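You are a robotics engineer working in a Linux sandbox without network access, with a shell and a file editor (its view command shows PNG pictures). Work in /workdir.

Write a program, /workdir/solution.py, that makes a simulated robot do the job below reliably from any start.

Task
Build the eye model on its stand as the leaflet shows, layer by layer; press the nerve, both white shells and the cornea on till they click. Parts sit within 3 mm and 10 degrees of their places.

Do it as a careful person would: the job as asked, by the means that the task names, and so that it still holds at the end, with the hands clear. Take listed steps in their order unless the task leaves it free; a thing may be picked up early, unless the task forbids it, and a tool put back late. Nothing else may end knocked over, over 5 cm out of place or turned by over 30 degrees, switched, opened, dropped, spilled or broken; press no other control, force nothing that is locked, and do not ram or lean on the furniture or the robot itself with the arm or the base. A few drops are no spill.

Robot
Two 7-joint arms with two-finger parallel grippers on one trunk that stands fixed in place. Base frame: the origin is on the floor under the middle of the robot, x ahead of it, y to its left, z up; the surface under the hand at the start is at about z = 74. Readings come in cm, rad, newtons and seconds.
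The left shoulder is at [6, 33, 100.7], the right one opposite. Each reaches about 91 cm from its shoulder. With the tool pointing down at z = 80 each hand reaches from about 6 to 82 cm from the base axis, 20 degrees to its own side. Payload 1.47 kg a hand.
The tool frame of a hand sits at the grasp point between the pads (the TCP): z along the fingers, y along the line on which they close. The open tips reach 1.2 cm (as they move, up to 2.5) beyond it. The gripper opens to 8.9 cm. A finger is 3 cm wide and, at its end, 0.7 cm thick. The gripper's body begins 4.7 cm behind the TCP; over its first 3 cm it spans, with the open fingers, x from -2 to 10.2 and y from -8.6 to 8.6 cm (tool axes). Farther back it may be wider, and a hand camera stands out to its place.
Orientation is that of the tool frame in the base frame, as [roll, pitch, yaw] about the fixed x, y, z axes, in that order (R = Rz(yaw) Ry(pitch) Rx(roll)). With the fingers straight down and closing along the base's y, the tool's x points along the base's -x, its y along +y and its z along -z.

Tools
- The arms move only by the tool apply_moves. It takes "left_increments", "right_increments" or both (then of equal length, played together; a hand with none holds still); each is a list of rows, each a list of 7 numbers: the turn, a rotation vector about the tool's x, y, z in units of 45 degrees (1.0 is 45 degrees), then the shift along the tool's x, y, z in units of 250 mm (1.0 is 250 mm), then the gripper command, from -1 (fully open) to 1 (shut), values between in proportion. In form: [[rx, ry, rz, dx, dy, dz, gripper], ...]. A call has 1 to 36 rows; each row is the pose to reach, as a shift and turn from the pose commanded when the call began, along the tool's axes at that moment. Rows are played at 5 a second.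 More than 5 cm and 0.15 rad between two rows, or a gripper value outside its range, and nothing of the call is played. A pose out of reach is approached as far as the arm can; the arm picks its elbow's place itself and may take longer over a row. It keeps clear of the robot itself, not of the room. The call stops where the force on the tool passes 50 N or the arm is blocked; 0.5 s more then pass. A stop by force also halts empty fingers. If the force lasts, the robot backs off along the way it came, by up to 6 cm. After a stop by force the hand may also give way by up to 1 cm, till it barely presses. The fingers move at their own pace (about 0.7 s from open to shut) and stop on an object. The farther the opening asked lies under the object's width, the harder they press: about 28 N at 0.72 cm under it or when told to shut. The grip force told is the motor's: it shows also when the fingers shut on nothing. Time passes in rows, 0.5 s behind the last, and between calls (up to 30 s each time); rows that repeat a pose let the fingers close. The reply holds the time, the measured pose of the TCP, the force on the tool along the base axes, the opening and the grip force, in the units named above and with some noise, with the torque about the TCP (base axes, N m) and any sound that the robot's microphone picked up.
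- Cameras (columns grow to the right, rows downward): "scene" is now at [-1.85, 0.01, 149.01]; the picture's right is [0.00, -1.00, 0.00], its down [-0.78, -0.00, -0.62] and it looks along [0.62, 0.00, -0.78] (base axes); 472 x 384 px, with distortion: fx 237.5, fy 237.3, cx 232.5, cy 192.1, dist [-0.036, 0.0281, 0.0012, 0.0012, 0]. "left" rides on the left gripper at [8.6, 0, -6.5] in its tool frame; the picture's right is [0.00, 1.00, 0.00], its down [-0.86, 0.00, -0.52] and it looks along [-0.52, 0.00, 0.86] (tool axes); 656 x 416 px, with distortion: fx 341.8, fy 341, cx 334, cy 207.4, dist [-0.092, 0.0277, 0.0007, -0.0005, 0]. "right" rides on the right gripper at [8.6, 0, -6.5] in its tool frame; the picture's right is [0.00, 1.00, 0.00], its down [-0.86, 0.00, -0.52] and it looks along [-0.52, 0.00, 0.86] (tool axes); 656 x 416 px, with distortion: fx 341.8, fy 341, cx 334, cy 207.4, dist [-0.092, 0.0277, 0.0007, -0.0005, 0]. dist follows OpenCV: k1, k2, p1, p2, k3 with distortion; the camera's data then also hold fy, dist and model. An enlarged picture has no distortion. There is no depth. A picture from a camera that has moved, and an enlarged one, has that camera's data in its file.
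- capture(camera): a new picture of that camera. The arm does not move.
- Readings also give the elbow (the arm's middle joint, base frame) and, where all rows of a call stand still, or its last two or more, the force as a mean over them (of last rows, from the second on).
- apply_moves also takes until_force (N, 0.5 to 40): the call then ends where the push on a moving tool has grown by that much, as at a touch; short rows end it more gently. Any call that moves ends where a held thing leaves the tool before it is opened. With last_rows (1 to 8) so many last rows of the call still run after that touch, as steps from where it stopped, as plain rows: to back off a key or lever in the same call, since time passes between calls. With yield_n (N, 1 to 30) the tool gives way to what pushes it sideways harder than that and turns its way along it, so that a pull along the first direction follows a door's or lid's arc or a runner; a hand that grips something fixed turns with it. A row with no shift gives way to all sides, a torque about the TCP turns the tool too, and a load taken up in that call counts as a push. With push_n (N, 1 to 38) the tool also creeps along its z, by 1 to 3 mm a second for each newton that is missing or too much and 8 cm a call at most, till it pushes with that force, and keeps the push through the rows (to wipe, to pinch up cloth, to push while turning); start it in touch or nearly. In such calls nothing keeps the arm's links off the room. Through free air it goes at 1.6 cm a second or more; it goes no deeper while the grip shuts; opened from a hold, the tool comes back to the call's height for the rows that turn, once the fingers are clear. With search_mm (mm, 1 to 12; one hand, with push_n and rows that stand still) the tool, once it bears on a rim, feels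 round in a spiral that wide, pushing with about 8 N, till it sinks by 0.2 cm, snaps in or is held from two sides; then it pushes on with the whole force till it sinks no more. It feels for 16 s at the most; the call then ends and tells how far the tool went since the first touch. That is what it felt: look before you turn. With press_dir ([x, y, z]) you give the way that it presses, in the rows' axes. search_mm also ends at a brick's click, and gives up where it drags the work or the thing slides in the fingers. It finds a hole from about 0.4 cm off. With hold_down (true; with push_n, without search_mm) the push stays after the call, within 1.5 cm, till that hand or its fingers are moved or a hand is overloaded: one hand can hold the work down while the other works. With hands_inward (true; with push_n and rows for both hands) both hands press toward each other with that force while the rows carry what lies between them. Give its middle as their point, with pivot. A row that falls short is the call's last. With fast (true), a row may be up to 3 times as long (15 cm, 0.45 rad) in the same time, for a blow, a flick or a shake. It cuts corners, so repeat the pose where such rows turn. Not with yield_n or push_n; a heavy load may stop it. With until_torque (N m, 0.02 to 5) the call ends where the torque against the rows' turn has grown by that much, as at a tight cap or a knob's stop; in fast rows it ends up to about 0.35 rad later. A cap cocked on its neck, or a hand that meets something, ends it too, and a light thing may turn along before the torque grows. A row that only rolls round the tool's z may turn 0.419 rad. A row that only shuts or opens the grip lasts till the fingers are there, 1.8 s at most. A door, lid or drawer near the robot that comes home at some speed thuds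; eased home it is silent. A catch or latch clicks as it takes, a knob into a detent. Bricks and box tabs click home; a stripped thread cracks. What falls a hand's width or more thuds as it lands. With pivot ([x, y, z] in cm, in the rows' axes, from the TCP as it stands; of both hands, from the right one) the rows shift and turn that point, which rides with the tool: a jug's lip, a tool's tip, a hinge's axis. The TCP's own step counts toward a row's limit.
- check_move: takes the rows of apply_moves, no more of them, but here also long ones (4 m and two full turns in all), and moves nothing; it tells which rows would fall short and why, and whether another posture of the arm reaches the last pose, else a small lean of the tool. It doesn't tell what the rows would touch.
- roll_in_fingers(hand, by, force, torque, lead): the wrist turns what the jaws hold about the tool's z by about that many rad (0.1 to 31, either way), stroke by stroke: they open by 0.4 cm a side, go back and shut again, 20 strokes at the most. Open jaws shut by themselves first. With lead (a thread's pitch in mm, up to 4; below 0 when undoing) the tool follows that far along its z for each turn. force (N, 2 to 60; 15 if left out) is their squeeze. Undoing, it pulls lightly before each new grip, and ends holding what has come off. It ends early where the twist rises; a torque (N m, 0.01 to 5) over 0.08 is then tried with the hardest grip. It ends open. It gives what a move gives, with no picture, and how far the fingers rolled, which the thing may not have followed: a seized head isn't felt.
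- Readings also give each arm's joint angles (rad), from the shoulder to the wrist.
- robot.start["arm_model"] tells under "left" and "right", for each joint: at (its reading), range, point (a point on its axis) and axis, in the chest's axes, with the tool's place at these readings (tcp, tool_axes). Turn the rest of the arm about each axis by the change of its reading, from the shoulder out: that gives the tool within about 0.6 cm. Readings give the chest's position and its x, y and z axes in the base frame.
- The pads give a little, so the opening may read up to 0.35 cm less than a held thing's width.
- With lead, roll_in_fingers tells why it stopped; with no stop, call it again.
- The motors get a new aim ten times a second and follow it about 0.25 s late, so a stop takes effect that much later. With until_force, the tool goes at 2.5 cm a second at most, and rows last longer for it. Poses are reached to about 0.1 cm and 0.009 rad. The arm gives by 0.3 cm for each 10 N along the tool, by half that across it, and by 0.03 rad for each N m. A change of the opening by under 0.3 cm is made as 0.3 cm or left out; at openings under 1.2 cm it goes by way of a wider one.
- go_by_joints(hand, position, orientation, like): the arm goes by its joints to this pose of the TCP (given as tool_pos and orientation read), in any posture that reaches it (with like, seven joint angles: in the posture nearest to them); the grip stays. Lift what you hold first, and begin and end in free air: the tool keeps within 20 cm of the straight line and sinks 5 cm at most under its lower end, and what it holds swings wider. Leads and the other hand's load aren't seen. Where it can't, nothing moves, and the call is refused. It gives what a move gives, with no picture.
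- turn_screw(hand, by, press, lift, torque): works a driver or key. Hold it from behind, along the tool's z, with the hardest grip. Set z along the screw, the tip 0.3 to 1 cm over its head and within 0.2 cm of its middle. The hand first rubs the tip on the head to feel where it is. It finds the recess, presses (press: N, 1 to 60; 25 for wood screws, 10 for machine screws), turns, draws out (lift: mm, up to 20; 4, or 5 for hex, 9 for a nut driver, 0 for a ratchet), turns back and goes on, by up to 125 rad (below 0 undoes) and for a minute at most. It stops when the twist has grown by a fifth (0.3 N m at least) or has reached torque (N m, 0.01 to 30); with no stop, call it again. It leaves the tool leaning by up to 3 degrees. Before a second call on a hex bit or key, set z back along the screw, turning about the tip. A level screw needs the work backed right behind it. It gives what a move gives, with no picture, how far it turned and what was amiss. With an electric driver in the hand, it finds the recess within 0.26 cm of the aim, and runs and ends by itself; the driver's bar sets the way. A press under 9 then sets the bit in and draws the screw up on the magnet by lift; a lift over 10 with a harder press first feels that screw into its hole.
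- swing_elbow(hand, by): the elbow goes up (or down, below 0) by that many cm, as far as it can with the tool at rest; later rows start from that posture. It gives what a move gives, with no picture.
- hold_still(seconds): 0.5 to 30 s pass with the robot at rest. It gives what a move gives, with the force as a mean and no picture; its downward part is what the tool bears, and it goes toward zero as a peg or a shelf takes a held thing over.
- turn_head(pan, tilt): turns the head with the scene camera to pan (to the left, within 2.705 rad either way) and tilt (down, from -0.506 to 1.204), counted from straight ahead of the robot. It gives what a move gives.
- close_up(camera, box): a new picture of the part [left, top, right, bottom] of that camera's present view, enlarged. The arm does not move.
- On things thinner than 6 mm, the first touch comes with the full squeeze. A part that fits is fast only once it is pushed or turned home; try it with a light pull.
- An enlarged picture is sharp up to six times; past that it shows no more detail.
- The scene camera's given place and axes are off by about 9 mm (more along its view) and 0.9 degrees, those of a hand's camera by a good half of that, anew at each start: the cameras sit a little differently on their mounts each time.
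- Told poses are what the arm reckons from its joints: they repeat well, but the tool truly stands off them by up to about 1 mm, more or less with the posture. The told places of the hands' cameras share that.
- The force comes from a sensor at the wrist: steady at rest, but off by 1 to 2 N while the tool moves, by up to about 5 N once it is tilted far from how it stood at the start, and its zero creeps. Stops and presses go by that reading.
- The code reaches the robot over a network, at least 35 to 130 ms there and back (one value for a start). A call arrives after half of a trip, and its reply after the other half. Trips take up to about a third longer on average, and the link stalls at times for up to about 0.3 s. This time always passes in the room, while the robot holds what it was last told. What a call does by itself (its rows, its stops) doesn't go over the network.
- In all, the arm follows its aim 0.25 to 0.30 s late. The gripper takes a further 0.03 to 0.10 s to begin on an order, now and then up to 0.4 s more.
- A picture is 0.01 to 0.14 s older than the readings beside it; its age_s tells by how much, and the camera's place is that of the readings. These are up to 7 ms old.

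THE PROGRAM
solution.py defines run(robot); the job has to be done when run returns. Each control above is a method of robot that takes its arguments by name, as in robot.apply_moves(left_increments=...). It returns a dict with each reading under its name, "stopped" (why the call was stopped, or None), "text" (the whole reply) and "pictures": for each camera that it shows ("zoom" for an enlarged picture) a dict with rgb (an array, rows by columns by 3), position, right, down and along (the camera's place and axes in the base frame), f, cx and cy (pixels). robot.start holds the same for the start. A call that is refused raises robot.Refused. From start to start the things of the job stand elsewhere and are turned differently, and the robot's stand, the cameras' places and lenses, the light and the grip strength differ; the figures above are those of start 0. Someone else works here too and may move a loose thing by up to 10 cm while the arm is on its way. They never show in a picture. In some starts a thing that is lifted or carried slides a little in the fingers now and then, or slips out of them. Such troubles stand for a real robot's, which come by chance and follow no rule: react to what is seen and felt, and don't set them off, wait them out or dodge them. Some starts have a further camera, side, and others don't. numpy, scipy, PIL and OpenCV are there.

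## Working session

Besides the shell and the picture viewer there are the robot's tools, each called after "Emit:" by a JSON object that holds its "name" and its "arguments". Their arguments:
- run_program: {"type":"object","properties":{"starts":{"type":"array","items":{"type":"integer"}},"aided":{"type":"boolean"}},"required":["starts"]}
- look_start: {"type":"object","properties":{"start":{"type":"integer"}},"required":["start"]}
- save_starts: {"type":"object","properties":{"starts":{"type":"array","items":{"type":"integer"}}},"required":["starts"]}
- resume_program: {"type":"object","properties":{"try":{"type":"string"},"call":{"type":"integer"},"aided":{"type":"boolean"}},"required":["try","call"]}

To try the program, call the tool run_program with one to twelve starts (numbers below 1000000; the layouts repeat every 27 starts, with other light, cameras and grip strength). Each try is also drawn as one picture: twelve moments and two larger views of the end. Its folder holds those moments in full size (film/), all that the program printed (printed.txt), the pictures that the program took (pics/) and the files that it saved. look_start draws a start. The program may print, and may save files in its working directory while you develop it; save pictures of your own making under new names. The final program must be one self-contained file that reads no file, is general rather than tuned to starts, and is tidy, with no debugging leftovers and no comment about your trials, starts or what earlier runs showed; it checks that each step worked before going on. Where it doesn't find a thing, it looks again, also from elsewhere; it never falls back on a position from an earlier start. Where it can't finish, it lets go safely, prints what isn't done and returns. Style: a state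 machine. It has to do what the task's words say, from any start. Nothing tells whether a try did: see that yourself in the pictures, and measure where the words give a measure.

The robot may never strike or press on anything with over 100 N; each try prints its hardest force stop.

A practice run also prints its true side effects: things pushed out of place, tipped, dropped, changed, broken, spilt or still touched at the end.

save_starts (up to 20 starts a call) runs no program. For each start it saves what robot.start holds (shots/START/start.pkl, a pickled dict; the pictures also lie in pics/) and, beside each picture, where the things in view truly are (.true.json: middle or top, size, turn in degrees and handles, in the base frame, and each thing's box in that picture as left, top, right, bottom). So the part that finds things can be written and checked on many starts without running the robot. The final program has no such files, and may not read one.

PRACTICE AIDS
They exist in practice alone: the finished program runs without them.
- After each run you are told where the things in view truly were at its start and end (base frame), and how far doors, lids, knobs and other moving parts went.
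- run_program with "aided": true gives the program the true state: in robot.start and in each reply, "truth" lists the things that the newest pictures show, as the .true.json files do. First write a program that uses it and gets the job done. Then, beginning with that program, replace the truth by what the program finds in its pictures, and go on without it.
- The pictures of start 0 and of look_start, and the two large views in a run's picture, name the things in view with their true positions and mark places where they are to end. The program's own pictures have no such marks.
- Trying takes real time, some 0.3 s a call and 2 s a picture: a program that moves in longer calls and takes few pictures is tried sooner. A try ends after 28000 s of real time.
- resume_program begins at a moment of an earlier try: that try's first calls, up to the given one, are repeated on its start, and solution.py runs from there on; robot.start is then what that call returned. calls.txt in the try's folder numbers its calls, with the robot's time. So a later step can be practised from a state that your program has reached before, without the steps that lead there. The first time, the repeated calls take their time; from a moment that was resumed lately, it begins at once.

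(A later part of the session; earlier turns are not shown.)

```bash
cd /workdir && wc -l src/*.py && cat build.sh && cat src/10_geometry.py src/20_shapes.py
```

```text
   98 src/10_geometry.py
  190 src/20_shapes.py
  103 src/30_view.py
  208 src/32_fit.py
  171 src/34_survey.py
  132 src/36_scene.py
  223 src/40_hand.py
  258 src/50_plan.py
  412 src/60_job.py
 1795 total
#!/bin/bash
# build.sh [extra files]: concatenates the sources (or the given list) into solution.py
cd /workdir; cat "$@" > solution.py; python -m py_compile solution.py && wc -l solution.py
import collections
import functools
import heapq
import itertools

import cv2
import numpy as np
from scipy.spatial.transform import Rotation

# ---------------------------------------------------------------- geometry (cm, base frame)

X, Y, UP = np.eye(3)
HANDS = ("left", "right")


def vec(*values):
    return np.array(values, float)


def norm(v):
    return float(np.linalg.norm(v))


def unit(v):
    return v / np.maximum(np.linalg.norm(v, axis=-1, keepdims=True), 1e-12)


def rotation(rotvec):
    return cv2.Rodrigues(np.asarray(rotvec, float))[0]


def rotvec(matrix):
    return Rotation.from_matrix(matrix).as_rotvec()


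def turn(axis, degrees):
    return rotation(unit(axis) * np.radians(degrees))


def angle(a, b):
    return float(np.degrees(np.arccos(np.clip(unit(a) @ unit(b), -1, 1))))


def square_to(v, axis):
    """The unit vector along what is left of v across the axis."""
    rest = v - axis * (v @ axis)
    if norm(rest) < 1e-6:
        rest = np.cross(axis, X if abs(axis[0]) < 0.9 else Y)
    return unit(rest)


def swing(a, b):
    """The least rotation that takes direction a to direction b."""
    return turn(np.cross(a, square_to(b, a)), angle(a, b))


def frame_on(axis, towards=X):
    """Axes (as columns) with z along the axis and x on the given side."""
    x = square_to(towards, axis)
    return np.column_stack([x, np.cross(axis, x), axis])


def level(v):
    return vec(v[0], v[1], 0)


def heading(v):
    return float(np.degrees(np.arctan2(v[1], v[0])))


def grid(*ranges):
    return np.stack(np.meshgrid(*ranges, indexing="ij"), -1)


class Pose:
    """A frame: its origin and its axes as columns. With @ it places points, frames and bodies."""

    def __init__(self, at=(0, 0, 0), axes=np.eye(3)):
        self.at, self.axes = np.array(at, float), np.array(axes, float)

    def __matmul__(self, other):
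        if isinstance(other, np.ndarray):
            return self.at + other @ self.axes.T
        return other.placed(self)

    def placed(self, frame):
        return Pose(frame @ self.at, frame.axes @ self.axes)

    def inverse(self):
        return Pose(-self.at @ self.axes, self.axes.T)

    def shifted(self, by):
        return Pose(self.at + by, self.axes)

    def turned(self, rotate, about):
        return Pose(about + rotate @ (self.at - about), rotate @ self.axes)


# ---------------------------------------------------------------- shapes of the kit

ARC, SOFT = "arc", "soft"


class Shape:
    """A body of revolution. Its section is a run of (radius, height) corners, along the bottom
    outward, then up and back in. ARC joins two corners by a sphere about the axis; a corner
    after SOFT shows no edge."""

    CELL = 0.02

    def __init__(self, *section):
        self.rims, self.cones, self.spheres, outline = [], [], [], []
        arc = soft = False
        for item in section:
            if item in (ARC, SOFT):
                arc, soft = arc or item == ARC, soft or item == SOFT
                continue
            r, z = item
            if outline:
                r0, z0 = outline[-1]
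                if arc:
                    middle = (r * r + z * z - r0 * r0 - z0 * z0) / (2 * (z - z0))
                    radius = np.hypot(r, z - middle)
                    if z > z0:
                        self.spheres.append((radius, middle, z0, z))
                    steps = np.linspace(np.arctan2(z0 - middle, r0), np.arctan2(z - middle, r), 16)
                    outline += [(radius * np.cos(a), middle + radius * np.sin(a)) for a in steps[1:-1]]
                elif z > z0:
                    self.cones.append((r0, z0, r, z))
            if r > 0 and not soft:
                self.rims.append((r, z))
            outline.append((r, z))
            arc = soft = False
        self._measure([np.array(outline)])

    def _measure(self, outlines):
        """Finds the sizes, and the signed distance from the surface (negative inside) over radius and height."""
        corners = np.vstack(outlines)
        self.radius, self.height = corners.max(0)
        widest = corners[corners[:, 0] > self.radius - 0.03, 1]
        self.waist = (widest.min() + widest.max()) / 2
        self.outline = corners - (0, self.height / 2)
        self.reach = float(np.hypot(*self.outline.T).max())
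        self.spacing = 0.1 + self.radius / 50
        size = int((self.reach + 0.5) / self.CELL)
        mask = np.zeros((2 * size + 1, 2 * size + 1), np.uint8)
        for outline, side in itertools.product(outlines, (1, -1)):
            polygon = (outline - (0, self.height / 2)) * (side, 1) / self.CELL + size
            cv2.fillPoly(mask, [np.round(polygon * 16).astype(np.int32)], 1, shift=4)
        outside = cv2.distanceTransform(1 - mask, cv2.DIST_L2, 5)
        self.depth = (outside - cv2.distanceTransform(mask, cv2.DIST_L2, 5))[:, size:] * self.CELL

    def distance(self, r, z):
        """Signed distance of points given by radius and by height over the middle."""
        size = self.depth.shape[1] - 1
        edge = size * self.CELL
        r_in, z_in = np.minimum(r, edge), np.clip(z, -edge, edge)
        near = self.depth[(z_in / self.CELL + size + 0.5).astype(int), (r_in / self.CELL + 0.5).astype(int)]
        return np.where((r > edge) | (np.abs(z) > edge), np.maximum(near, np.hypot(r, z) - self.reach), near)

    def edges(self, eye, spacing):
        """Points and tangents of the rims and outlines, in own axes, for an eye at (x, 0, z)."""
        points, tangents, low = [], [], vec(0, 0, self.height / 2)
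        eye = eye + low

        def circle(centre, radius, u, v):
            a = np.linspace(0, 2 * np.pi, max(8, int(2 * np.pi * radius / spacing)), endpoint=False)[:, None]
            return centre + radius * (np.cos(a) * u + np.sin(a) * v), np.cos(a) * v - np.sin(a) * u

        for r, z in self.rims:
            p, t = circle(UP * z, r, X, Y)
            points.append(p)
            tangents.append(t)
        for radius, middle, z0, z1 in self.spheres:
            sight = eye - UP * middle
            sine = min(radius / norm(sight), 0.99)
            p, t = circle(UP * middle + unit(sight) * radius * sine, radius * np.sqrt(1 - sine ** 2),
                          Y, np.cross(unit(sight), Y))
            keep = (p[:, 2] > z0) & (p[:, 2] < z1)
            points.append(p[keep])
            tangents.append(t[keep])
        for r0, z0, r1, z1 in self.cones:
            cosine = (r0 + (r1 - r0) * (eye[2] - z0) / (z1 - z0)) / max(eye[0], 1e-6)
            count = int(np.hypot(r1 - r0, z1 - z0) / spacing)
            if abs(cosine) < 1 and count:
                for side in (-1, 1):
                    out = vec(cosine, side * np.sqrt(1 - cosine ** 2), 0)
                    a, b = out * r0 + UP * z0, out * r1 + UP * z1
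                    points.append(a + (b - a) * (np.arange(count)[:, None] + 0.5) / count)
                    tangents.append(np.tile(unit(b - a), (count, 1)))
        return np.vstack(points) - low, np.vstack(tangents)


class Stack(Shape):
    """Shapes on one axis, each given by its name and the height of its bottom. Glass hides, but shows no edges."""

    def __init__(self, layers):
        shown = [(SHAPES[name], z) for name, z in layers if name not in GLASS]
        self.rims = [(r, z0 + z) for shape, z in shown for r, z0 in shape.rims]
        self.cones = [(r0, z0 + z, r1, z1 + z) for shape, z in shown for r0, z0, r1, z1 in shape.cones]
        self.spheres = [(r, middle + z, z0 + z, z1 + z) for shape, z in shown for r, middle, z0, z1 in shape.spheres]
        self._measure([SHAPES[name].outline + (0, SHAPES[name].height / 2 + z) for name, z in layers])


SHAPES = {
    "stand": Shape((0, 0), (5.55, 0), (5.55, 0.97), SOFT, (5.3, 1.2), SOFT, (1.31, 1.2), (1.3, 2.4), (0.63, 2.4),
                   SOFT, (0.53, 2.27), SOFT, (0.53, 1.2), (0, 1.2)),
    "nerve": Shape((0, 0), (0.41, 0), SOFT, (0.5, 0.09), (0.5, 1.1), (0.775, 1.09), SOFT, (0.79, 1.12), SOFT, (0.79, 3.95),
                   (0.74, 4.01), SOFT, (0.4, 4.03),
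                   SOFT, (0.4, 4.53), (0.33, 4.61), (0, 4.61)),
    "back shell": Shape((0, 0), (0.95, 0), (0.95, 0.61), ARC, (2.95, 3.4), (2.655, 3.4), ARC, SOFT, (1.1, 1.05),
                        (0, 1.05)),
    "choroid": Shape((0, 0), (1.11, 0), ARC, SOFT, (2.595, 2.35), (2.6, 2.665), (2.378, 2.715), SOFT, (2.37, 2.35),
                     ARC, SOFT, (1.1, 0.3), (0, 0.3)),
    "retina": Shape((0, 0), (1.03, 0), ARC, SOFT, (2.295, 2.05), (2.295, 2.665), (2.056, 2.725), SOFT, (2.06, 2.05),
                    ARC, SOFT, (1.0, 0.3), (0, 0.3)),
    "vitreous": Shape((0, 0), (0.9, 0), ARC, (1.7, 2.75), SOFT, (1.1, 2.75), ARC, (0, 2.5)),
    "lens": Shape((0, 0), ARC, (1.055, 0.26), (1.055, 0.66), ARC, (0, 0.93)),
    "ring": Shape((1.1, 0), (1.73, 0), (1.73, 0.9), (1.49, 0.9), (1.46, 0.65), (1.1, 0.65)),
    "iris": Shape((0.51, 0), (1.378, 0), (1.378, 0.4), (0.51, 0.4)),
    "front shell": Shape((2.655, 0), (2.955, 0), ARC, (1.345, 2.63), (1.35, 2.3), ARC, SOFT, (2.655, 0)),
    "cornea": Shape((0, 0), (1.28, 0), SOFT, (1.31, 0.3), (1.457, 0.3), (1.457, 0.7), ARC, (0, 1.36)),
}
GLASS = ("vitreous", "cornea")
REVERSIBLE = ("lens", "iris")


class Body:
    """A shape somewhere: the middle of its height and the direction of its top."""

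    def __init__(self, name, centre, axis=UP):
        self.name, self.shape = name, SHAPES[name]
        self.centre, self.axis = np.array(centre, float), unit(np.array(axis, float))
        self.support = self.merit = 0.0

    def placed(self, frame):
        return Body(self.name, frame @ self.centre, frame.axes @ self.axis)

    def at_height(self, z):
        """The point of the axis that lies z over the body's bottom."""
        return self.centre + self.axis * (z - self.shape.height / 2)

    def tilt(self):
        return angle(self.axis, UP)

    def lowest(self):
        r, z = self.shape.outline.T
        return self.centre[2] + float(np.min(z * self.axis[2] - r * np.hypot(*self.axis[:2])))

    def surface(self):
        """Some points all over the body."""
        r, z = self.shape.outline.T
        spins = np.exp(2j * np.pi * np.arange(12) / 12)[:, None] * r
        return self.centre + np.dstack([spins.real, spins.imag, z + 0 * spins.real]).reshape(-1, 3) @ frame_on(self.axis).T

    def distance(self, points):
        offset = points - self.centre
        z = offset @ self.axis
        return self.shape.distance(np.sqrt(np.maximum((offset ** 2).sum(-1) - z * z, 0)), z)

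    def hides(self, points, eye, margin=0.0):
        """Which of the points the body covers for that eye."""
        rays = unit(eye - points)
        nearest = ((self.centre - points) * rays).sum(1, keepdims=True)
        steps = nearest + np.arange(-self.shape.reach, self.shape.reach, 0.1)
        gap = self.distance(points[:, None] + steps[..., None] * rays[:, None])
        return ((gap < margin - 0.03) & (steps > 0.05)).any(1)

    def edges(self, eye, spacing):
        """Points and tangents of the edges that the eye sees, and which of them outline tinted glass.
        Edges that lie behind each other count once. The cornea's inner ones are lost in reflections."""
        axes = frame_on(self.axis, eye - self.centre)
        points, tangents = self.shape.edges((eye - self.centre) @ axes, spacing)
        points, tangents = self.centre + points @ axes.T, tangents @ axes.T
        across = unit(np.cross(tangents, points - eye))
        outward = np.sign(((points - self.centre) * across).sum(1, keepdims=True))
        outline = ((across * outward) @ (points - eye).T).max(1) < 0.02
        seen = np.abs((tangents * unit(points - eye)).sum(1)) < 0.9
        if self.name == "cornea":
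            seen &= outline
        elif self.name != "vitreous":
            seen &= ~self.hides(points, eye)
        cells = unit(points - eye) @ frame_on(unit(self.centre - eye))[:, :2] * norm(self.centre - eye) / (0.6 * spacing)
        seen = np.flatnonzero(seen)
        seen = seen[np.unique(np.round(cells[seen]) @ (1, 1j), return_index=True)[1]]
        return points[seen], (tangents * outward)[seen], (outline & (self.name in GLASS))[seen]
```

```bash
cd /workdir && cat src/60_job.py
```

```text
# ---------------------------------------------------------------- the job

PATIENCE = 8  # how often a state may be entered for one part
FIRMEST = 47.5  # newtons
# Where the left camera surveys the table from (x, y, z, lean); the last ones only when something is missing.
VANTAGES = ((44, 27, 108, -15), (50, 10, 106, -5), (36, 4, 106, -20), (40, 44, 108, -10))


class Job:
    """The state machine. Each state is a method that does one step and returns the next state."""

    def __init__(self, robot):
        self.link, self.scene = Link(robot), Scene()
        self.hands = [Hand(self.link, side) for side in HANDS]
        self.hand = self.hands[0]
        self.views, self.goal, self.presses = [], None, 0
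        self.visits, self.turns = collections.Counter(), collections.Counter()

    def run(self):
        state = self.begin
        while state and self.visits[self.scene.done, state.__name__] < PATIENCE:
            self.visits[self.scene.done, state.__name__] += 1
            log('>', state.__name__, self.hand.side)  #dev
            try:
                state = state()
            except Slipped:
                state = self.recover
            except (Stuck, self.link.robot.Refused) as e:
                log('STUCK', repr(e)[:200], self.hand.stopped)  #dev
                state = self.regroup
        self.finish()

    @property
    def part(self):
        return PARTS[self.scene.done]

    @property
    def other_hand(self):
        return self.hands[self.hand is self.hands[0]]

    def tries(self, state):
        return self.visits[self.scene.done, state.__name__]

    # ---- moving

    def travel(self, goal, opening=None, hand=None):
        """Takes the hand to the goal by a free way; tells whether there was one."""
        hand = hand or self.hand
        if not hand.held:
            hand.asked = min(WIDEST if opening is None else opening, WIDEST)
        for way in itertools.islice(routes(self.scene, hand, goal), 2):
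            if hand.reaches(*way):
                arrived = hand.go(*way)
                if hand.stopped:
                    raise Stuck
                return arrived or hand.go(goal)
            log('no reach', goal.at, len(way), hand.joints)  #dev
        return False

    def park(self, hand, tidy=False):
        """Takes the hand out of the way. There its arm is set straight again if the elbow has wandered."""
        goal = Pose((42, 32 * hand.sign, 100), tool_axes(25 * hand.sign))
        if not hand.is_at(goal) and not self.travel(goal, hand=hand):
            hand.go(raised(hand, hand.pose, max(self.scene.table + 24 - hand.pose.at[2], 0)))
            tidy = True
        if tidy or abs(hand.joints[2]) > 0.45 or abs(hand.joints[4]) > 1:
            hand.go_by_joints(goal)

    def use(self, hand):
        if hand is not self.hand or abs(hand.joints[2]) > 0.8:
            self.park(self.hand)
        self.hand = hand

    def let_go(self):
        hand = self.hand
        self.scene.loose[self.part.name], hand.held = hand.pose @ hand.held, None
        hand.set_fingers(self.part.width + 0.65)
        hand.withdraw(raised(hand, hand.pose, 4.0))

    def put_down(self):
        hand = self.hand
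        for cost, pose in itertools.islice(put_downs(self.scene, hand, self.part), 12):
            if hand.reaches(pose) and self.travel(raised(hand, pose, 2.0)):
                hand.go(pose, step=0.25, until_force=4)
                log('put down', cost, (hand.pose @ hand.held).centre, (hand.pose @ hand.held).axis, 'drop', (hand.pose @ hand.held).lowest() - self.scene.table, hand.pose.at - pose.at, pose.axes[:, 2], hand.joints)  #dev
                return self.let_go()
        raise Stuck

    # ---- measuring

    def look_at(self, *bodies):
        """Enlarged pictures from two sides of the first body; a list of them for each body."""
        rounds, target = [], bodies[0]
        for _ in range(2):
            eyes = [views[0].eye for views in rounds]
            poses = lookouts(self.scene, self.hand, target.centre, 17 + target.shape.reach, eyes)
            if any(self.travel(pose) for _, pose in itertools.islice(poses, 4)):
                rounds.append([self.hand.zoom(body, 1.8) for body in bodies])
        if not rounds:
            raise Stuck
        return [list(views) for views in zip(*rounds)]

    def overview(self, hand):
        """Wide pictures of the hand's side of the table."""
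        views, again = [], self.tries(self.survey)
        for x, y, z, lean in VANTAGES[:2 if again < 3 else 4]:
            axes = tool_axes(10 * again * hand.sign, lean)
            if self.travel(Pose(vec(x, y * hand.sign, z) - axes @ CAMERA.at, axes), hand=hand):
                views.append(hand.look())
        self.park(hand)
        if views and hand.camera.white is None:
            calibrate_roughly(hand.camera, views)
            hand.camera.white = table_colour(views, self.scene.table)
        return views

    def calibrate(self, hand, wide_views):
        """Finds the camera's mount from its pictures of the fingers and the stand, and so the table's height."""
        self.use(hand)
        stand = self.scene.on_stand("stand")
        views, = self.look_at(stand)
        stand = search(stand, views, 1.5, 0)
        if stand.support > 0.5:
            views += [view for view in wide_views if share_in_view(stand, view) > 0.9 and fit(stand, [view]).support > 0.5]
            stand = calibrate(hand.camera, [*wide_views, hand.look()], Body("stand", stand.centre), views)
            self.scene.foot = stand.at_height(0)
            self.scene.table, hand.camera.calibrated = self.scene.foot[2], True
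        log('calibrated', hand.camera.mount.at, len(views), error(stand))  #dev

    def measure_held(self):
        """Finds how the part lies in the fingers. Its distance from the camera shows poorly,
        so that is changed only as far as a slide shows sideways too."""
        hand = self.hand
        view = hand.zoom(hand.pose @ hand.held, 1.0)
        guess = hand.pose @ hand.held
        found = search(guess, [view], 0.8, 30, self.scene.others())
        if found.support < 0.5:
            found = search(guess, [view], 1.2, 100, self.scene.others())
        ray, shift = unit(guess.centre - view.eye), found.centre - guess.centre
        along = shift @ ray
        trusted = max(1.5 * norm(shift - along * ray), abs(along) - 0.45)
        if found.support > 0.4:
            hand.held = hand.pose.inverse() @ Body(found.name, found.centre - ray * (along - np.clip(along, -trusted, trusted)), found.axis)
        log('held', hand.held.centre, hand.held.axis, 'along', along, found.support, hand.opening)  #dev

    def measure_seat(self):
        """The part in its seat, centred on its guide as the camera shows that now."""
        scene, hand = self.scene, self.hand
        guide = scene.guide(self.part)
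        view = hand.zoom(guide, 0.8)
        found = search(guide, [view], 0.4, 0, [*scene.others(guide.name), hand.pose @ hand.held])
        ray = found.centre - view.eye
        shift = view.eye + ray * (guide.centre - view.eye)[2] / ray[2] - guide.centre
        log('guide', guide.name, shift, found.centre - guide.centre, found.support)  #dev
        sound = found.support > 0.55 and norm(shift) < 0.3
        return Body(self.part.name, scene.seat(self.part).centre + shift * sound)

    def aim(self, seat):
        """Corrects the goal for how the part lies in the fingers now."""
        held = self.hand.held
        axes = swing(self.goal.axes @ held.axis, UP) @ self.goal.axes
        self.goal = Pose(seat.centre - axes @ held.centre, axes)

    # ---- states: finding

    def begin(self):
        for hand in self.hands:
            hand.go_by_joints(Pose((40, 30 * hand.sign, 103), tool_axes(25 * hand.sign)))
        return self.survey

    def survey(self):
        """Looks over the whole table and finds everything anew."""
        scene = self.scene
        overviews = {hand: self.overview(hand) for hand in (self.hand, self.other_hand)}
        views = [view for own in overviews.values() for view in own]
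        if not views or not scene.find_model(views):
            return self.survey
        scene.boards = find_boards(views, scene.table)
        scene.chart(views)
        for hand, own in overviews.items():
            if own and not hand.camera.calibrated:
                self.calibrate(hand, own)
        if not all(hand.camera.calibrated for hand in self.hands):
            return self.survey
        scene.find_parts(views, [part.name for part in PARTS[scene.done + bool(self.hand.held):]])
        scene.chart(views)
        log('boards', *[vec(*pose.at, heading(pose.axes[:, 0])) for pose, _ in scene.boards])  #dev
        return self.carry if self.hand.held else self.choose

    def choose(self):
        """Gives the next part to the nearer hand, unless the other has it much easier or this one keeps failing."""
        scene = self.scene
        if scene.done == len(PARTS):
            return None
        body = scene.loose.get(self.part.name)
        if body is None:
            return self.survey

        def effort(hand):
            return next(grasps(scene, hand, self.part, body), (170.0,))[0] + 10 * max(self.turns[scene.done, hand] - 1, 0)

        hand, far = sorted(self.hands, key=lambda hand: norm(hand.shoulder - body.centre))
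        margin = 3 + 0.6 * (norm(far.shoulder - body.centre) - norm(hand.shoulder - body.centre))
        gain = effort(hand) - margin
        self.use(far if gain > 0 and effort(far) < gain else hand)
        self.turns[scene.done, self.hand] += 1
        return self.inspect

    def inspect(self):
        """Measures the part from close by."""
        scene, guess = self.scene, self.scene.loose[self.part.name]
        self.views, = self.look_at(guess)
        body = search(guess, self.views, 1.5, 180, scene.others(guess.name))
        if body.name in REVERSIBLE and body.tilt() > 90:
            body.axis = -body.axis
        log('inspect', body.name, body.axis, body.support, credit(body, self.views, scene.table), error(body))  #dev
        mistaken = body.name == "back shell" and search(Body("front shell", body.centre), self.views, 1.5, 180).merit > body.merit
        if mistaken or body.support < 0.5 or credit(body, self.views, scene.table) < 0.25:
            scene.doubts.append(guess)
            return self.survey
        scene.loose[body.name] = body
        return self.verify if norm(body.centre - scene.seat(self.part).centre) < 0.5 else self.pick

    # ---- states: taking

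    def pick(self):
        """Takes the part, after a last look that it still lies there. From the model it is drawn with a light pull."""
        part, scene, hand = self.part, self.scene, self.hand
        body = scene.loose[part.name]
        for cost, pose, opening in itertools.islice(grasps(scene, hand, part, body), 12):
            hover = raised(hand, pose, 3.5)
            if hand.reaches(hover, pose) and self.travel(hover, opening + 1):
                break
        else:
            raise Stuck
        log('grasp', cost, (pose.inverse() @ body).centre, (pose.inverse() @ body).axis, pose.axes[:, 2], hand.winding(pose)[0], opening, hand.joints)  #dev
        view, others = hand.zoom(body, 0.8), scene.others(body.name)
        still = fit(body, [view], others, slack=(0.15, 3))
        log('still', still.centre - body.centre, still.support)  #dev
        if still.support < 0.6 * body.support or norm(np.cross(still.centre - body.centre, unit(body.centre - view.eye))) > 0.3:
            return self.inspect
        now = fit(body, [*self.views, view], others, slack=(0.3, 5))
        pose, hand.asked = pose.shifted(now.centre - body.centre), opening
        hand.go(raised(hand, pose, 1.5))
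        rest = hand.force
        hand.go(pose, step=0.3, until_force=6)
        hand.set_fingers(part.width - 1.0)
        log('shut', hand.pose.at - pose.at, hand.opening, hand._read('finger_force'), hand.force - rest)  #dev
        if abs(hand.opening - part.width + 0.1) > 0.5:
            hand.set_fingers(opening)
            hand.withdraw(hover)
            return self.inspect
        hand.held = hand.pose.inverse() @ now
        del scene.loose[part.name]
        if norm(level(body.centre - scene.foot)) < 1.5 and hand.meets_a_hold(rest):
            self.link.clicked = part.clicks
            self.let_go()
            return self.verify
        hand.go(raised(hand, pose, 2.5), step=1.5)
        return self.carry

    def carry(self):
        """Brings the part over the model, if it is held well enough for that."""
        part, scene, hand = self.part, self.scene, self.hand
        self.measure_held()
        for cost, self.goal in itertools.islice(placements(scene, hand, part, hand.held), 8):
            affordable = cost < RELAY_COST + 5 * self.tries(self.carry)
            if affordable and hand.reaches(self.goal) and self.travel(viewpoint(scene, hand, part, self.goal)):
                log('place', cost, release_height(scene, part, self.goal), self.goal.axes[:, 2], hand.winding(self.goal)[0], hand.pose.at - self.goal.at, hand.joints)  #dev
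                return self.align
        return self.relay

    def relay(self):
        """Puts the part on the table, turned so that it can be taken better."""
        self.put_down()
        return self.choose

    # ---- states: placing

    def align(self):
        """Centres the part over its seat, measuring both the model and the part in the fingers."""
        part, scene, hand = self.part, self.scene, self.hand
        self.measure_held()
        if not scene.track_model([hand.zoom(scene.model(), 0.5)], [hand.pose @ hand.held]):
            return self.survey
        seat = self.measure_seat()
        self.aim(seat)
        if norm(level(hand.pose.at - self.goal.at)) > 1:
            hand.go(raised(hand, self.goal, 3.5))
            self.measure_held()
            self.aim(seat)
        hand.go(self.goal.shifted(UP * (1.7 + release_height(scene, part, self.goal))), step=1.0, until_force=8)
        self.measure_held()
        self.aim(seat)
        height = release_height(scene, part, self.goal)
        self.goal = self.goal.shifted(UP * height)
        if height > part.drop + 0.3 * self.tries(self.align) or not hand.go(self.goal.shifted(UP * 1.3), step=1.0):
            log('replan', height)  #dev
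            hand.go(raised(hand, hand.pose, 3.0))
            return self.carry
        return self.lower

    def lower(self):
        """Lowers the part into its seat. One that clicks is steered home by its chamfers, or feels for its hole."""
        part, hand = self.part, self.hand
        rest, self.link.clicked, self.presses = hand.force, False, 0
        aimed = (self.goal @ hand.held).centre[2]

        def too_high():
            return (hand.pose @ hand.held).centre[2] - aimed

        if hand.go(self.goal.shifted(UP * 0.6), step=0.2, until_force=5):
            hand.go(self.goal, step=0.15, until_force=5)
        log('lowered', hand.pose.at - self.goal.at, hand.force - rest, bool(hand.stopped))  #dev
        if too_high() > 0.3:
            self.measure_held()
        if part.clicks or too_high() > 0.25:
            hand.bear_down(12 if part.clicks else 4, rest, too_high() + 0.25)
        if too_high() > 0.45:
            hand.feel_for_hole()
            log('felt', hand.pose.at - self.goal.at, hand.force - rest)  #dev
            hand.bear_down(0, rest, 0)
        if too_high() > 0.45 and self.tries(self.lower) < 3:
            hand.withdraw(raised(hand, self.goal, 3.5))
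            return self.carry
        log('seated', hand.pose.at - self.goal.at, too_high(), self.link.clicked)  #dev
        state = self.press if part.clicks and not self.link.clicked and too_high() < 0.45 else self.verify
        self.let_go()
        return state

    def verify(self):
        """Looks at how the part sits. It is then passed, pressed or taken off again."""
        part, scene = self.part, self.scene
        self.views, model_views = self.look_at(scene.seat(part), scene.model())
        if not scene.track_model(model_views, [scene.seat(part)]):
            return self.survey
        seat, others = scene.seat(part), scene.others(part.name)
        body = search(seat, self.views, 0.8, 30, others)
        if body.support < 0.55:
            body = max(body, search(seat, self.views, 2.0, 180, others), key=lambda found: found.support - 0.15 * (found is not body))
        log('verify', body.name, body.centre - seat.centre, body.tilt(), body.support, error(body))  #dev
        offset, scene.loose[part.name] = norm(body.centre - seat.centre), body
        if self.link.clicked and part.clicks and offset < 0.8:
            return self.accept
        if body.support < 0.35:
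            return self.survey
        misfit = max(offset / 0.3, body.tilt() / 10)
        if not part.clicks and misfit < (1.1 if self.presses else 0.8):
            return self.accept
        return self.press if misfit < 3 and self.presses < 2 else self.pick

    def press(self):
        """Presses a part on till it clicks, or settles one that only lies in place with a light push."""
        part, scene = self.part, self.scene
        self.use(min(self.hands, key=lambda hand: next(pressings(scene, hand, part), (np.inf,))[0] + 6 * (hand is not self.hand)))
        hand, floor = self.hand, scene.seat(part).at_height(part.press_at)[2]
        clear = max(scene.seat(part).at_height(part.shape.height)[2] - floor, 0) + 3.0
        for _, pose in itertools.islice(pressings(scene, hand, part), 6):
            if self.travel(raised(hand, pose, clear), part.press_opening):
                break
        else:
            raise Stuck
        foot = scene.foot
        if not scene.track_model([hand.zoom(scene.model(), 0.5)], [scene.seat(part)]):
            return self.verify
        pose = pose.shifted(scene.foot - foot)
        hand.go(pose.shifted(UP * 1.3), step=1.5)
        rest, self.presses = hand.force, self.presses + 1
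        hand.go(pose.shifted(-UP * 0.2), step=0.2, until_force=3)
        log('touch', hand.pose.at - pose.at, pose.axes[:, 2])  #dev
        too_high = hand.pose.at[2] - pose.at[2]
        hand.bear_down(FIRMEST if part.clicks and too_high < 0.6 else 6, rest, too_high + 0.6)
        log('pressed', hand.pose.at - pose.at, self.link.clicked)  #dev
        hand.withdraw(raised(hand, pose, clear))
        return self.verify

    def accept(self):
        del self.scene.loose[self.part.name]
        self.scene.done += 1
        self.link.clicked, self.presses = False, 0
        return self.choose

    # ---- states: trouble

    def recover(self):
        """After a slip the part is looked for on the model if it fell over that, else all over the table."""
        hand = self.hand
        lost, hand.held = hand.pose @ hand.held, None
        log('SLIPPED', lost.centre, hand.opening)  #dev
        hand.withdraw(raised(hand, hand.pose, 3.0))
        return self.verify if norm(level(lost.centre - self.scene.foot)) < 2.5 else self.survey

    def regroup(self):
        """Lifts the hand clear, sets its arm straight and looks anew."""
        self.hand.withdraw(raised(self.hand, self.hand.pose, 3.0))
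        self.park(self.hand, tidy=True)
        return self.survey

    def finish(self):
        """Puts down what is still held, clears the hands and tells what isn't done."""
        faults = [f"the {part.name} isn't in place" for part in PARTS[self.scene.done:]]
        for self.hand in (self.hand, self.other_hand):
            try:
                if self.hand.held:
                    self.put_down()
                self.park(self.hand)
            except (Slipped, Stuck, self.link.robot.Refused):
                faults.append(f"the {self.hand.side} hand couldn't be cleared")
        print("Not done: " + "; ".join(faults) + "." if faults else "The eye model is built.")


def run(robot):
    Job(robot).run()
```

```bash
cd /workdir && cat src/50_plan.py
```

```text
# ---------------------------------------------------------------- planning

STEEPEST = 57.0  # degrees that the tool may lean from straight down to take or to fit a part
RELAY_COST = 25.0


@functools.lru_cache(None)
def finger_points(opening, margin=0.0):
    """Points on the fingers in the tool frame; a margin makes them wider and thicker, but no longer."""
    x, out, behind = grid(np.linspace(-1, 1, 9), (0, 0.5, 1), (0, 0.5, 1.2, 2.2, 3.2, 4.2, 5.2)).reshape(-1, 3).T
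    finger = np.column_stack([x * (PAD + margin), opening / 2 + out * (finger_thickness(behind) + margin), tip_depth(opening) - behind])
    return np.vstack([finger, finger * (1, -1, 1)])


@functools.lru_cache(None)
def body_points(opening):
    """Points on the rest of the hand, which is taken as three boxes: its body, its camera and its wrist."""
    span, faces = max(opening / 2 + 4.2, 6.0), []
    for low, high in (((-2, -span, -11), (2, span, -4.7)), ((2, -3, -10), (10.2, 3, -4.7)), ((-4.4, -4.4, -30), (4.4, 4.4, -11))):
        points = grid(*[np.linspace(a, b, int((b - a) / 1.8) + 2) for a, b in zip(low, high)]).reshape(-1, 3)
        faces.append(points[((points == low) | (points == high)).any(1)])
    return np.vstack(faces)


def hand_room(scene, pose, opening):
    """The room round the hand; its body counts as a centimetre thicker than it is."""
    opening = round(opening, 1)
    return min(scene.room(pose @ finger_points(opening)), scene.room(pose @ body_points(opening)) - 1.0)


def crowding(room, enough=0.8):
    """A cost that grows as the room round the hand shrinks, and steeply once there is none."""
    return 10 * max(enough - room, 0) + 300 * max(0.1 - room, 0)


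def body_crowding(scene, pose, opening):
    return crowding(scene.room(pose @ body_points(round(opening, 1))) - 0.5, 1.3)


def strain(hand, pose):
    """A cost for how near the pose is to what the arm can't do."""
    wound, lean = hand.winding(pose)
    spare = hand.spare_reach(pose)
    if spare < 0.6 or not 12 < wound < 348:
        return np.inf
    return (2 * max(3 - spare, 0) + 100 * max(0.35 - hand.wrist_bend(pose), 0) + 0.02 * abs(wound - 45) + 0.2 * max(25 - wound, 0)
            + 0.08 * np.degrees(norm(lean)))


def cheapest_first(options, extra_cost, limit=70.0):
    """Gives (cost, option) in order of the whole cost. The dear extra cost is worked out only where it can matter."""
    heap = [(cost, k, False) for k, (cost, _) in enumerate(options) if cost < limit]
    heapq.heapify(heap)
    while heap and heap[0][0] < limit:
        cost, k, whole = heapq.heappop(heap)
        if whole:
            yield cost, options[k][1]
        else:
            heapq.heappush(heap, (cost + extra_cost(options[k][1]), k, True))


def approach(pose):
    """The way out of a grasp: upward, between the pads."""
    return square_to(UP, pose.axes[:, 1])


def raised(hand, pose, by):
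    """The pose lifted, and drawn in towards the shoulder where the arm would be too short."""
    lifted = pose.shifted(approach(pose) * by)
    return lifted.shifted(unit(level(hand.shoulder - pose.at)) * 1.2 * max(0.8 - hand.spare_reach(lifted), 0))


def lookouts(scene, hand, point, distance, apart_from=()):
    """Poses from which the hand's camera sees the point, away from the given eyes."""
    options = []
    for yaw, lean in itertools.product(range(0, 360, 15), (0, 12, 24)):
        axes = tool_axes(yaw, lean)
        pose = Pose(point - axes @ (CAMERA @ (UP * distance)), axes)
        if all(norm(pose @ CAMERA.at - eye) > 0.42 * distance for eye in apart_from):
            options.append((strain(hand, pose), pose))
    return cheapest_first(options, lambda pose: crowding(hand_room(scene, pose, WIDEST), 2.0))


def placements(scene, hand, part, held):
    """Poses of the hand, with their costs, that bring what it holds into its seat."""
    tilted, options = swing(FINGERS_DOWN @ held.axis, UP) @ FINGERS_DOWN, []
    for yaw in range(0, 360, 10) if angle(held.axis, -UP) < STEEPEST else ():
        axes = turn(UP, yaw) @ tilted
        pose = Pose(scene.seat(part).centre - axes @ held.centre, axes)
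        options.append((strain(hand, pose) + strain(hand, pose.shifted(UP * 3)) / 4, pose))

    def extra_cost(pose):
        height = release_height(scene, part, pose)
        return 8 * height + 150 * max(height - part.drop - 0.1, 0) + body_crowding(scene, pose, part.width)

    return cheapest_first(options, extra_cost)


def release_height(scene, part, pose):
    """How far over the pose the fingers can open without touching anything."""
    fingers = np.vstack([finger_points(round(part.width + gap, 1)) for gap in (-0.2, 0.5)])
    height = 0.0
    while height < 3:
        missing = 0.05 - scene.room(pose @ fingers + UP * height, part.name)
        if missing <= 0.005:
            break
        height += max(missing, 0.03)
    return height


def viewpoint(scene, hand, part, goal):
    """A pose little over the goal from which the camera sees the model past the held part."""
    def shown(pose):
        view, held = hand.outlook(pose), [pose @ hand.held]
        return min(share_seen(scene.guide(part), view, held), share_seen(scene.model(), view, held), 0.55)

    back = -unit(level(goal.axes[:, 0]))
    poses = [raised(hand, goal.shifted(back * aside), up) for up, aside in ((3.5, 0), (6, 0), (8, 0), (4, 5), (4, 8))]
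    return max(poses, key=shown)


def free_places(scene, hand, part):
    """A few places on the bare table, with their costs, where the part can be put down."""
    free = scene.bare.copy()
    for body in scene.others(part.name):
        free &= distances(body.centre) > body.shape.reach
    costs = (5 * np.maximum(part.shape.reach + 4 - inside(free), 0) + 0.3 * np.abs(distances(hand.shoulder) - 50)
             + 0.15 * distances(hand.pose.at))
    places = []
    for _ in range(4):
        place = vec(*MAP[np.unravel_index(costs.argmin(), costs.shape)], scene.table)
        places.append((costs.min(), place))
        costs[distances(place) < 9] = np.inf
    return places


def unrest(part, tilt):
    """The cost of leaving a part on the table at this tilt. The nerve can only lie."""
    if part is NERVE:
        return 0.5 * abs(tilt - 90)
    return 0.2 * tilt if tilt < part.safe_tilt else 50 + 0.1 * (180 - tilt)


@functools.lru_cache(None)
def hand_depth(lean, width):
    """How high over the table the TCP has to stay at this lean."""
    heights = tool_axes(0, lean)[2]
    return max(0.1 - (finger_points(round(width + 0.3, 1)) @ heights).min(), 0.8 - (body_points(width) @ heights).min())


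def lettings(part, held):
    """For each lean of the tool over the table: the cost of letting the part go there, and the TCP's height."""
    for lean in range(-80, 55, 5):
        body = Pose(axes=tool_axes(0, lean)) @ held
        height = max(hand_depth(lean, part.width), -body.lowest())
        yield unrest(part, body.tilt()) + 5 * (height + body.lowest()), lean, height


def put_downs(scene, hand, part):
    """Poses, with their costs, in which to let the held part go on the table so that it can be taken better."""
    options, best = [], sorted(lettings(part, hand.held))[:10]
    for (far, place), (cost, lean, height), yaw in itertools.product(free_places(scene, hand, part), best, range(0, 360, 15)):
        axes = tool_axes(yaw, lean)
        pose = Pose(place + UP * height - level(axes @ hand.held.centre), axes)
        options.append((far + cost + strain(hand, pose), pose))

    def extra_cost(pose):
        cost = crowding(scene.room(pose @ finger_points(round(part.width + 0.6, 1))) + 0.1, 0) + body_crowding(scene, pose, part.width) / 4
        if part is NERVE:
            body = pose @ hand.held
            next_grasp = Pose(body.at_height(part.pinch) + UP * 2.5, tool_axes(heading(body.axis), -50))
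            cost += 3 * min(strain(hand, next_grasp) + body_crowding(scene, next_grasp, part.width), 20)
        return cost

    return cheapest_first(options, extra_cost, 200.0)


def holds(part):
    """Ways to hold a part: the tool's lean from its axis, the height pinched, the bite, and a cost."""
    for lean in range(-180, 180, 5):
        if abs(lean) < STEEPEST:
            for bite in part.bites:
                yield lean, part.pinch, bite, (0.15 * abs(lean) if part is not NERVE else 0) + 10 * (part.bites[0] - bite)
        else:
            for bite in (0.55, 0.4, 0.2):
                yield lean, part.shape.waist, bite, 12 * (0.55 - bite)


def grasps(scene, hand, part, body):
    """Ways to take the part, as a cost, the hand's pose and its opening, best first. Where the part can't go
    straight onto the model, the cost includes putting it down and taking it anew."""
    options, onward, width = [], {}, round(part.width, 1)
    spins = frame_on(body.axis, UP if 3 < body.tilt() < 177 else X)
    for spin, (lean, pinch, bite, cost) in itertools.product(range(0, 360, 15), holds(part)):
        axes = spins @ tool_axes(spin, lean)
        if angle(axes[:, 2], -UP) > STEEPEST or abs(axes[2, 1]) > 0.5:
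            continue
        for x in {0.0, round(-np.clip(2 * axes[2, 0], -1.1, 1.1), 1)}:
            pose = Pose(body.at_height(pinch) - axes @ vec(x, 0, tip_depth(part.width) - bite), axes)
            relayed = RELAY_COST * (abs(lean) > STEEPEST)
            options.append((cost + relayed + strain(hand, pose) + abs(x) + 8 * abs(axes[2, 1]), pose))

    def widest(pose):
        """The cost of the best opening to come down with, and that opening."""
        costs = []
        for gap in (1.4, 0.7):
            thin, thick = (scene.room(pose @ finger_points(round(width + gap, 1), margin), part.name) for margin in (0, 0.4))
            costs.append((crowding(thin, 0) + 15 * max(min(thin, 0.1) - thick, 0) + 4 * (1.4 - gap), width + gap))
        return min(costs)

    def extra_cost(pose):
        cost = crowding(scene.room(pose @ finger_points(width), part.name), 0) + body_crowding(scene, pose, width + 1.4)
        if cost > 100:
            return np.inf
        held = pose.inverse() @ body
        key = (*np.round(held.centre, 2), *np.round(held.axis, 2))
        if key not in onward:
            direct = next(placements(scene, hand, part, held), (np.inf,))[0]
            relayed = RELAY_COST * (angle(held.axis, -UP) < STEEPEST)
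            onward[key] = direct if direct < relayed else relayed + min(lettings(part, held))[0]
        return cost + widest(pose)[0] + onward[key]

    for cost, pose in cheapest_first(options, extra_cost, 170.0):
        yield cost, pose, widest(pose)[1]


def pressings(scene, hand, part):
    """Poses, with their costs, in which the fingertips lie on the part in its seat."""
    top, options = scene.seat(part).at_height(part.press_at), []
    for yaw, lean in itertools.product(range(0, 360, 15), (0, 5, 10, 15)):
        axes = tool_axes(yaw, lean)
        pose = Pose(top - axes[:, 2] * tip_depth(part.press_opening), axes)
        options.append((strain(hand, pose) + strain(hand, pose.shifted(UP * 3)) / 4 + 2 * lean, pose))
    return cheapest_first(options, lambda pose: body_crowding(scene, pose, part.press_opening))


def routes(scene, hand, goal):
    """Ways to the goal that keep the hand, and what it holds, clear of everything."""
    opening, load = max(hand.opening, hand.asked), hand.held and hand.held.surface()

    def room(pose):
        free = hand_room(scene, pose, opening)
        return min(free, scene.room(pose @ load) + 0.5) if hand.held else free

    def waypoint(pose, height, inward):
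        pose = pose.shifted(UP * max(scene.table + height - pose.at[2], 0) + unit(level(hand.shoulder - pose.at)) * inward)
        return raised(hand, pose, 0)

    enough = min(1.6, room(hand.pose) - 0.15, room(goal) - 0.15)
    ways = [[goal]]
    for inward, height in itertools.product((0, 8, 16), (8, 12, 17, 23, 30)):
        first, last = waypoint(hand.pose, height, inward), waypoint(goal, height, inward)
        ways += [[last, goal], [first, goal], [first, last, goal]]
    for way in ways:
        if all(hand.spare_reach(pose) > 0.1 and room(pose) >= enough for pose in hand.path(way, 2.0, 10.0)):
            yield way
```

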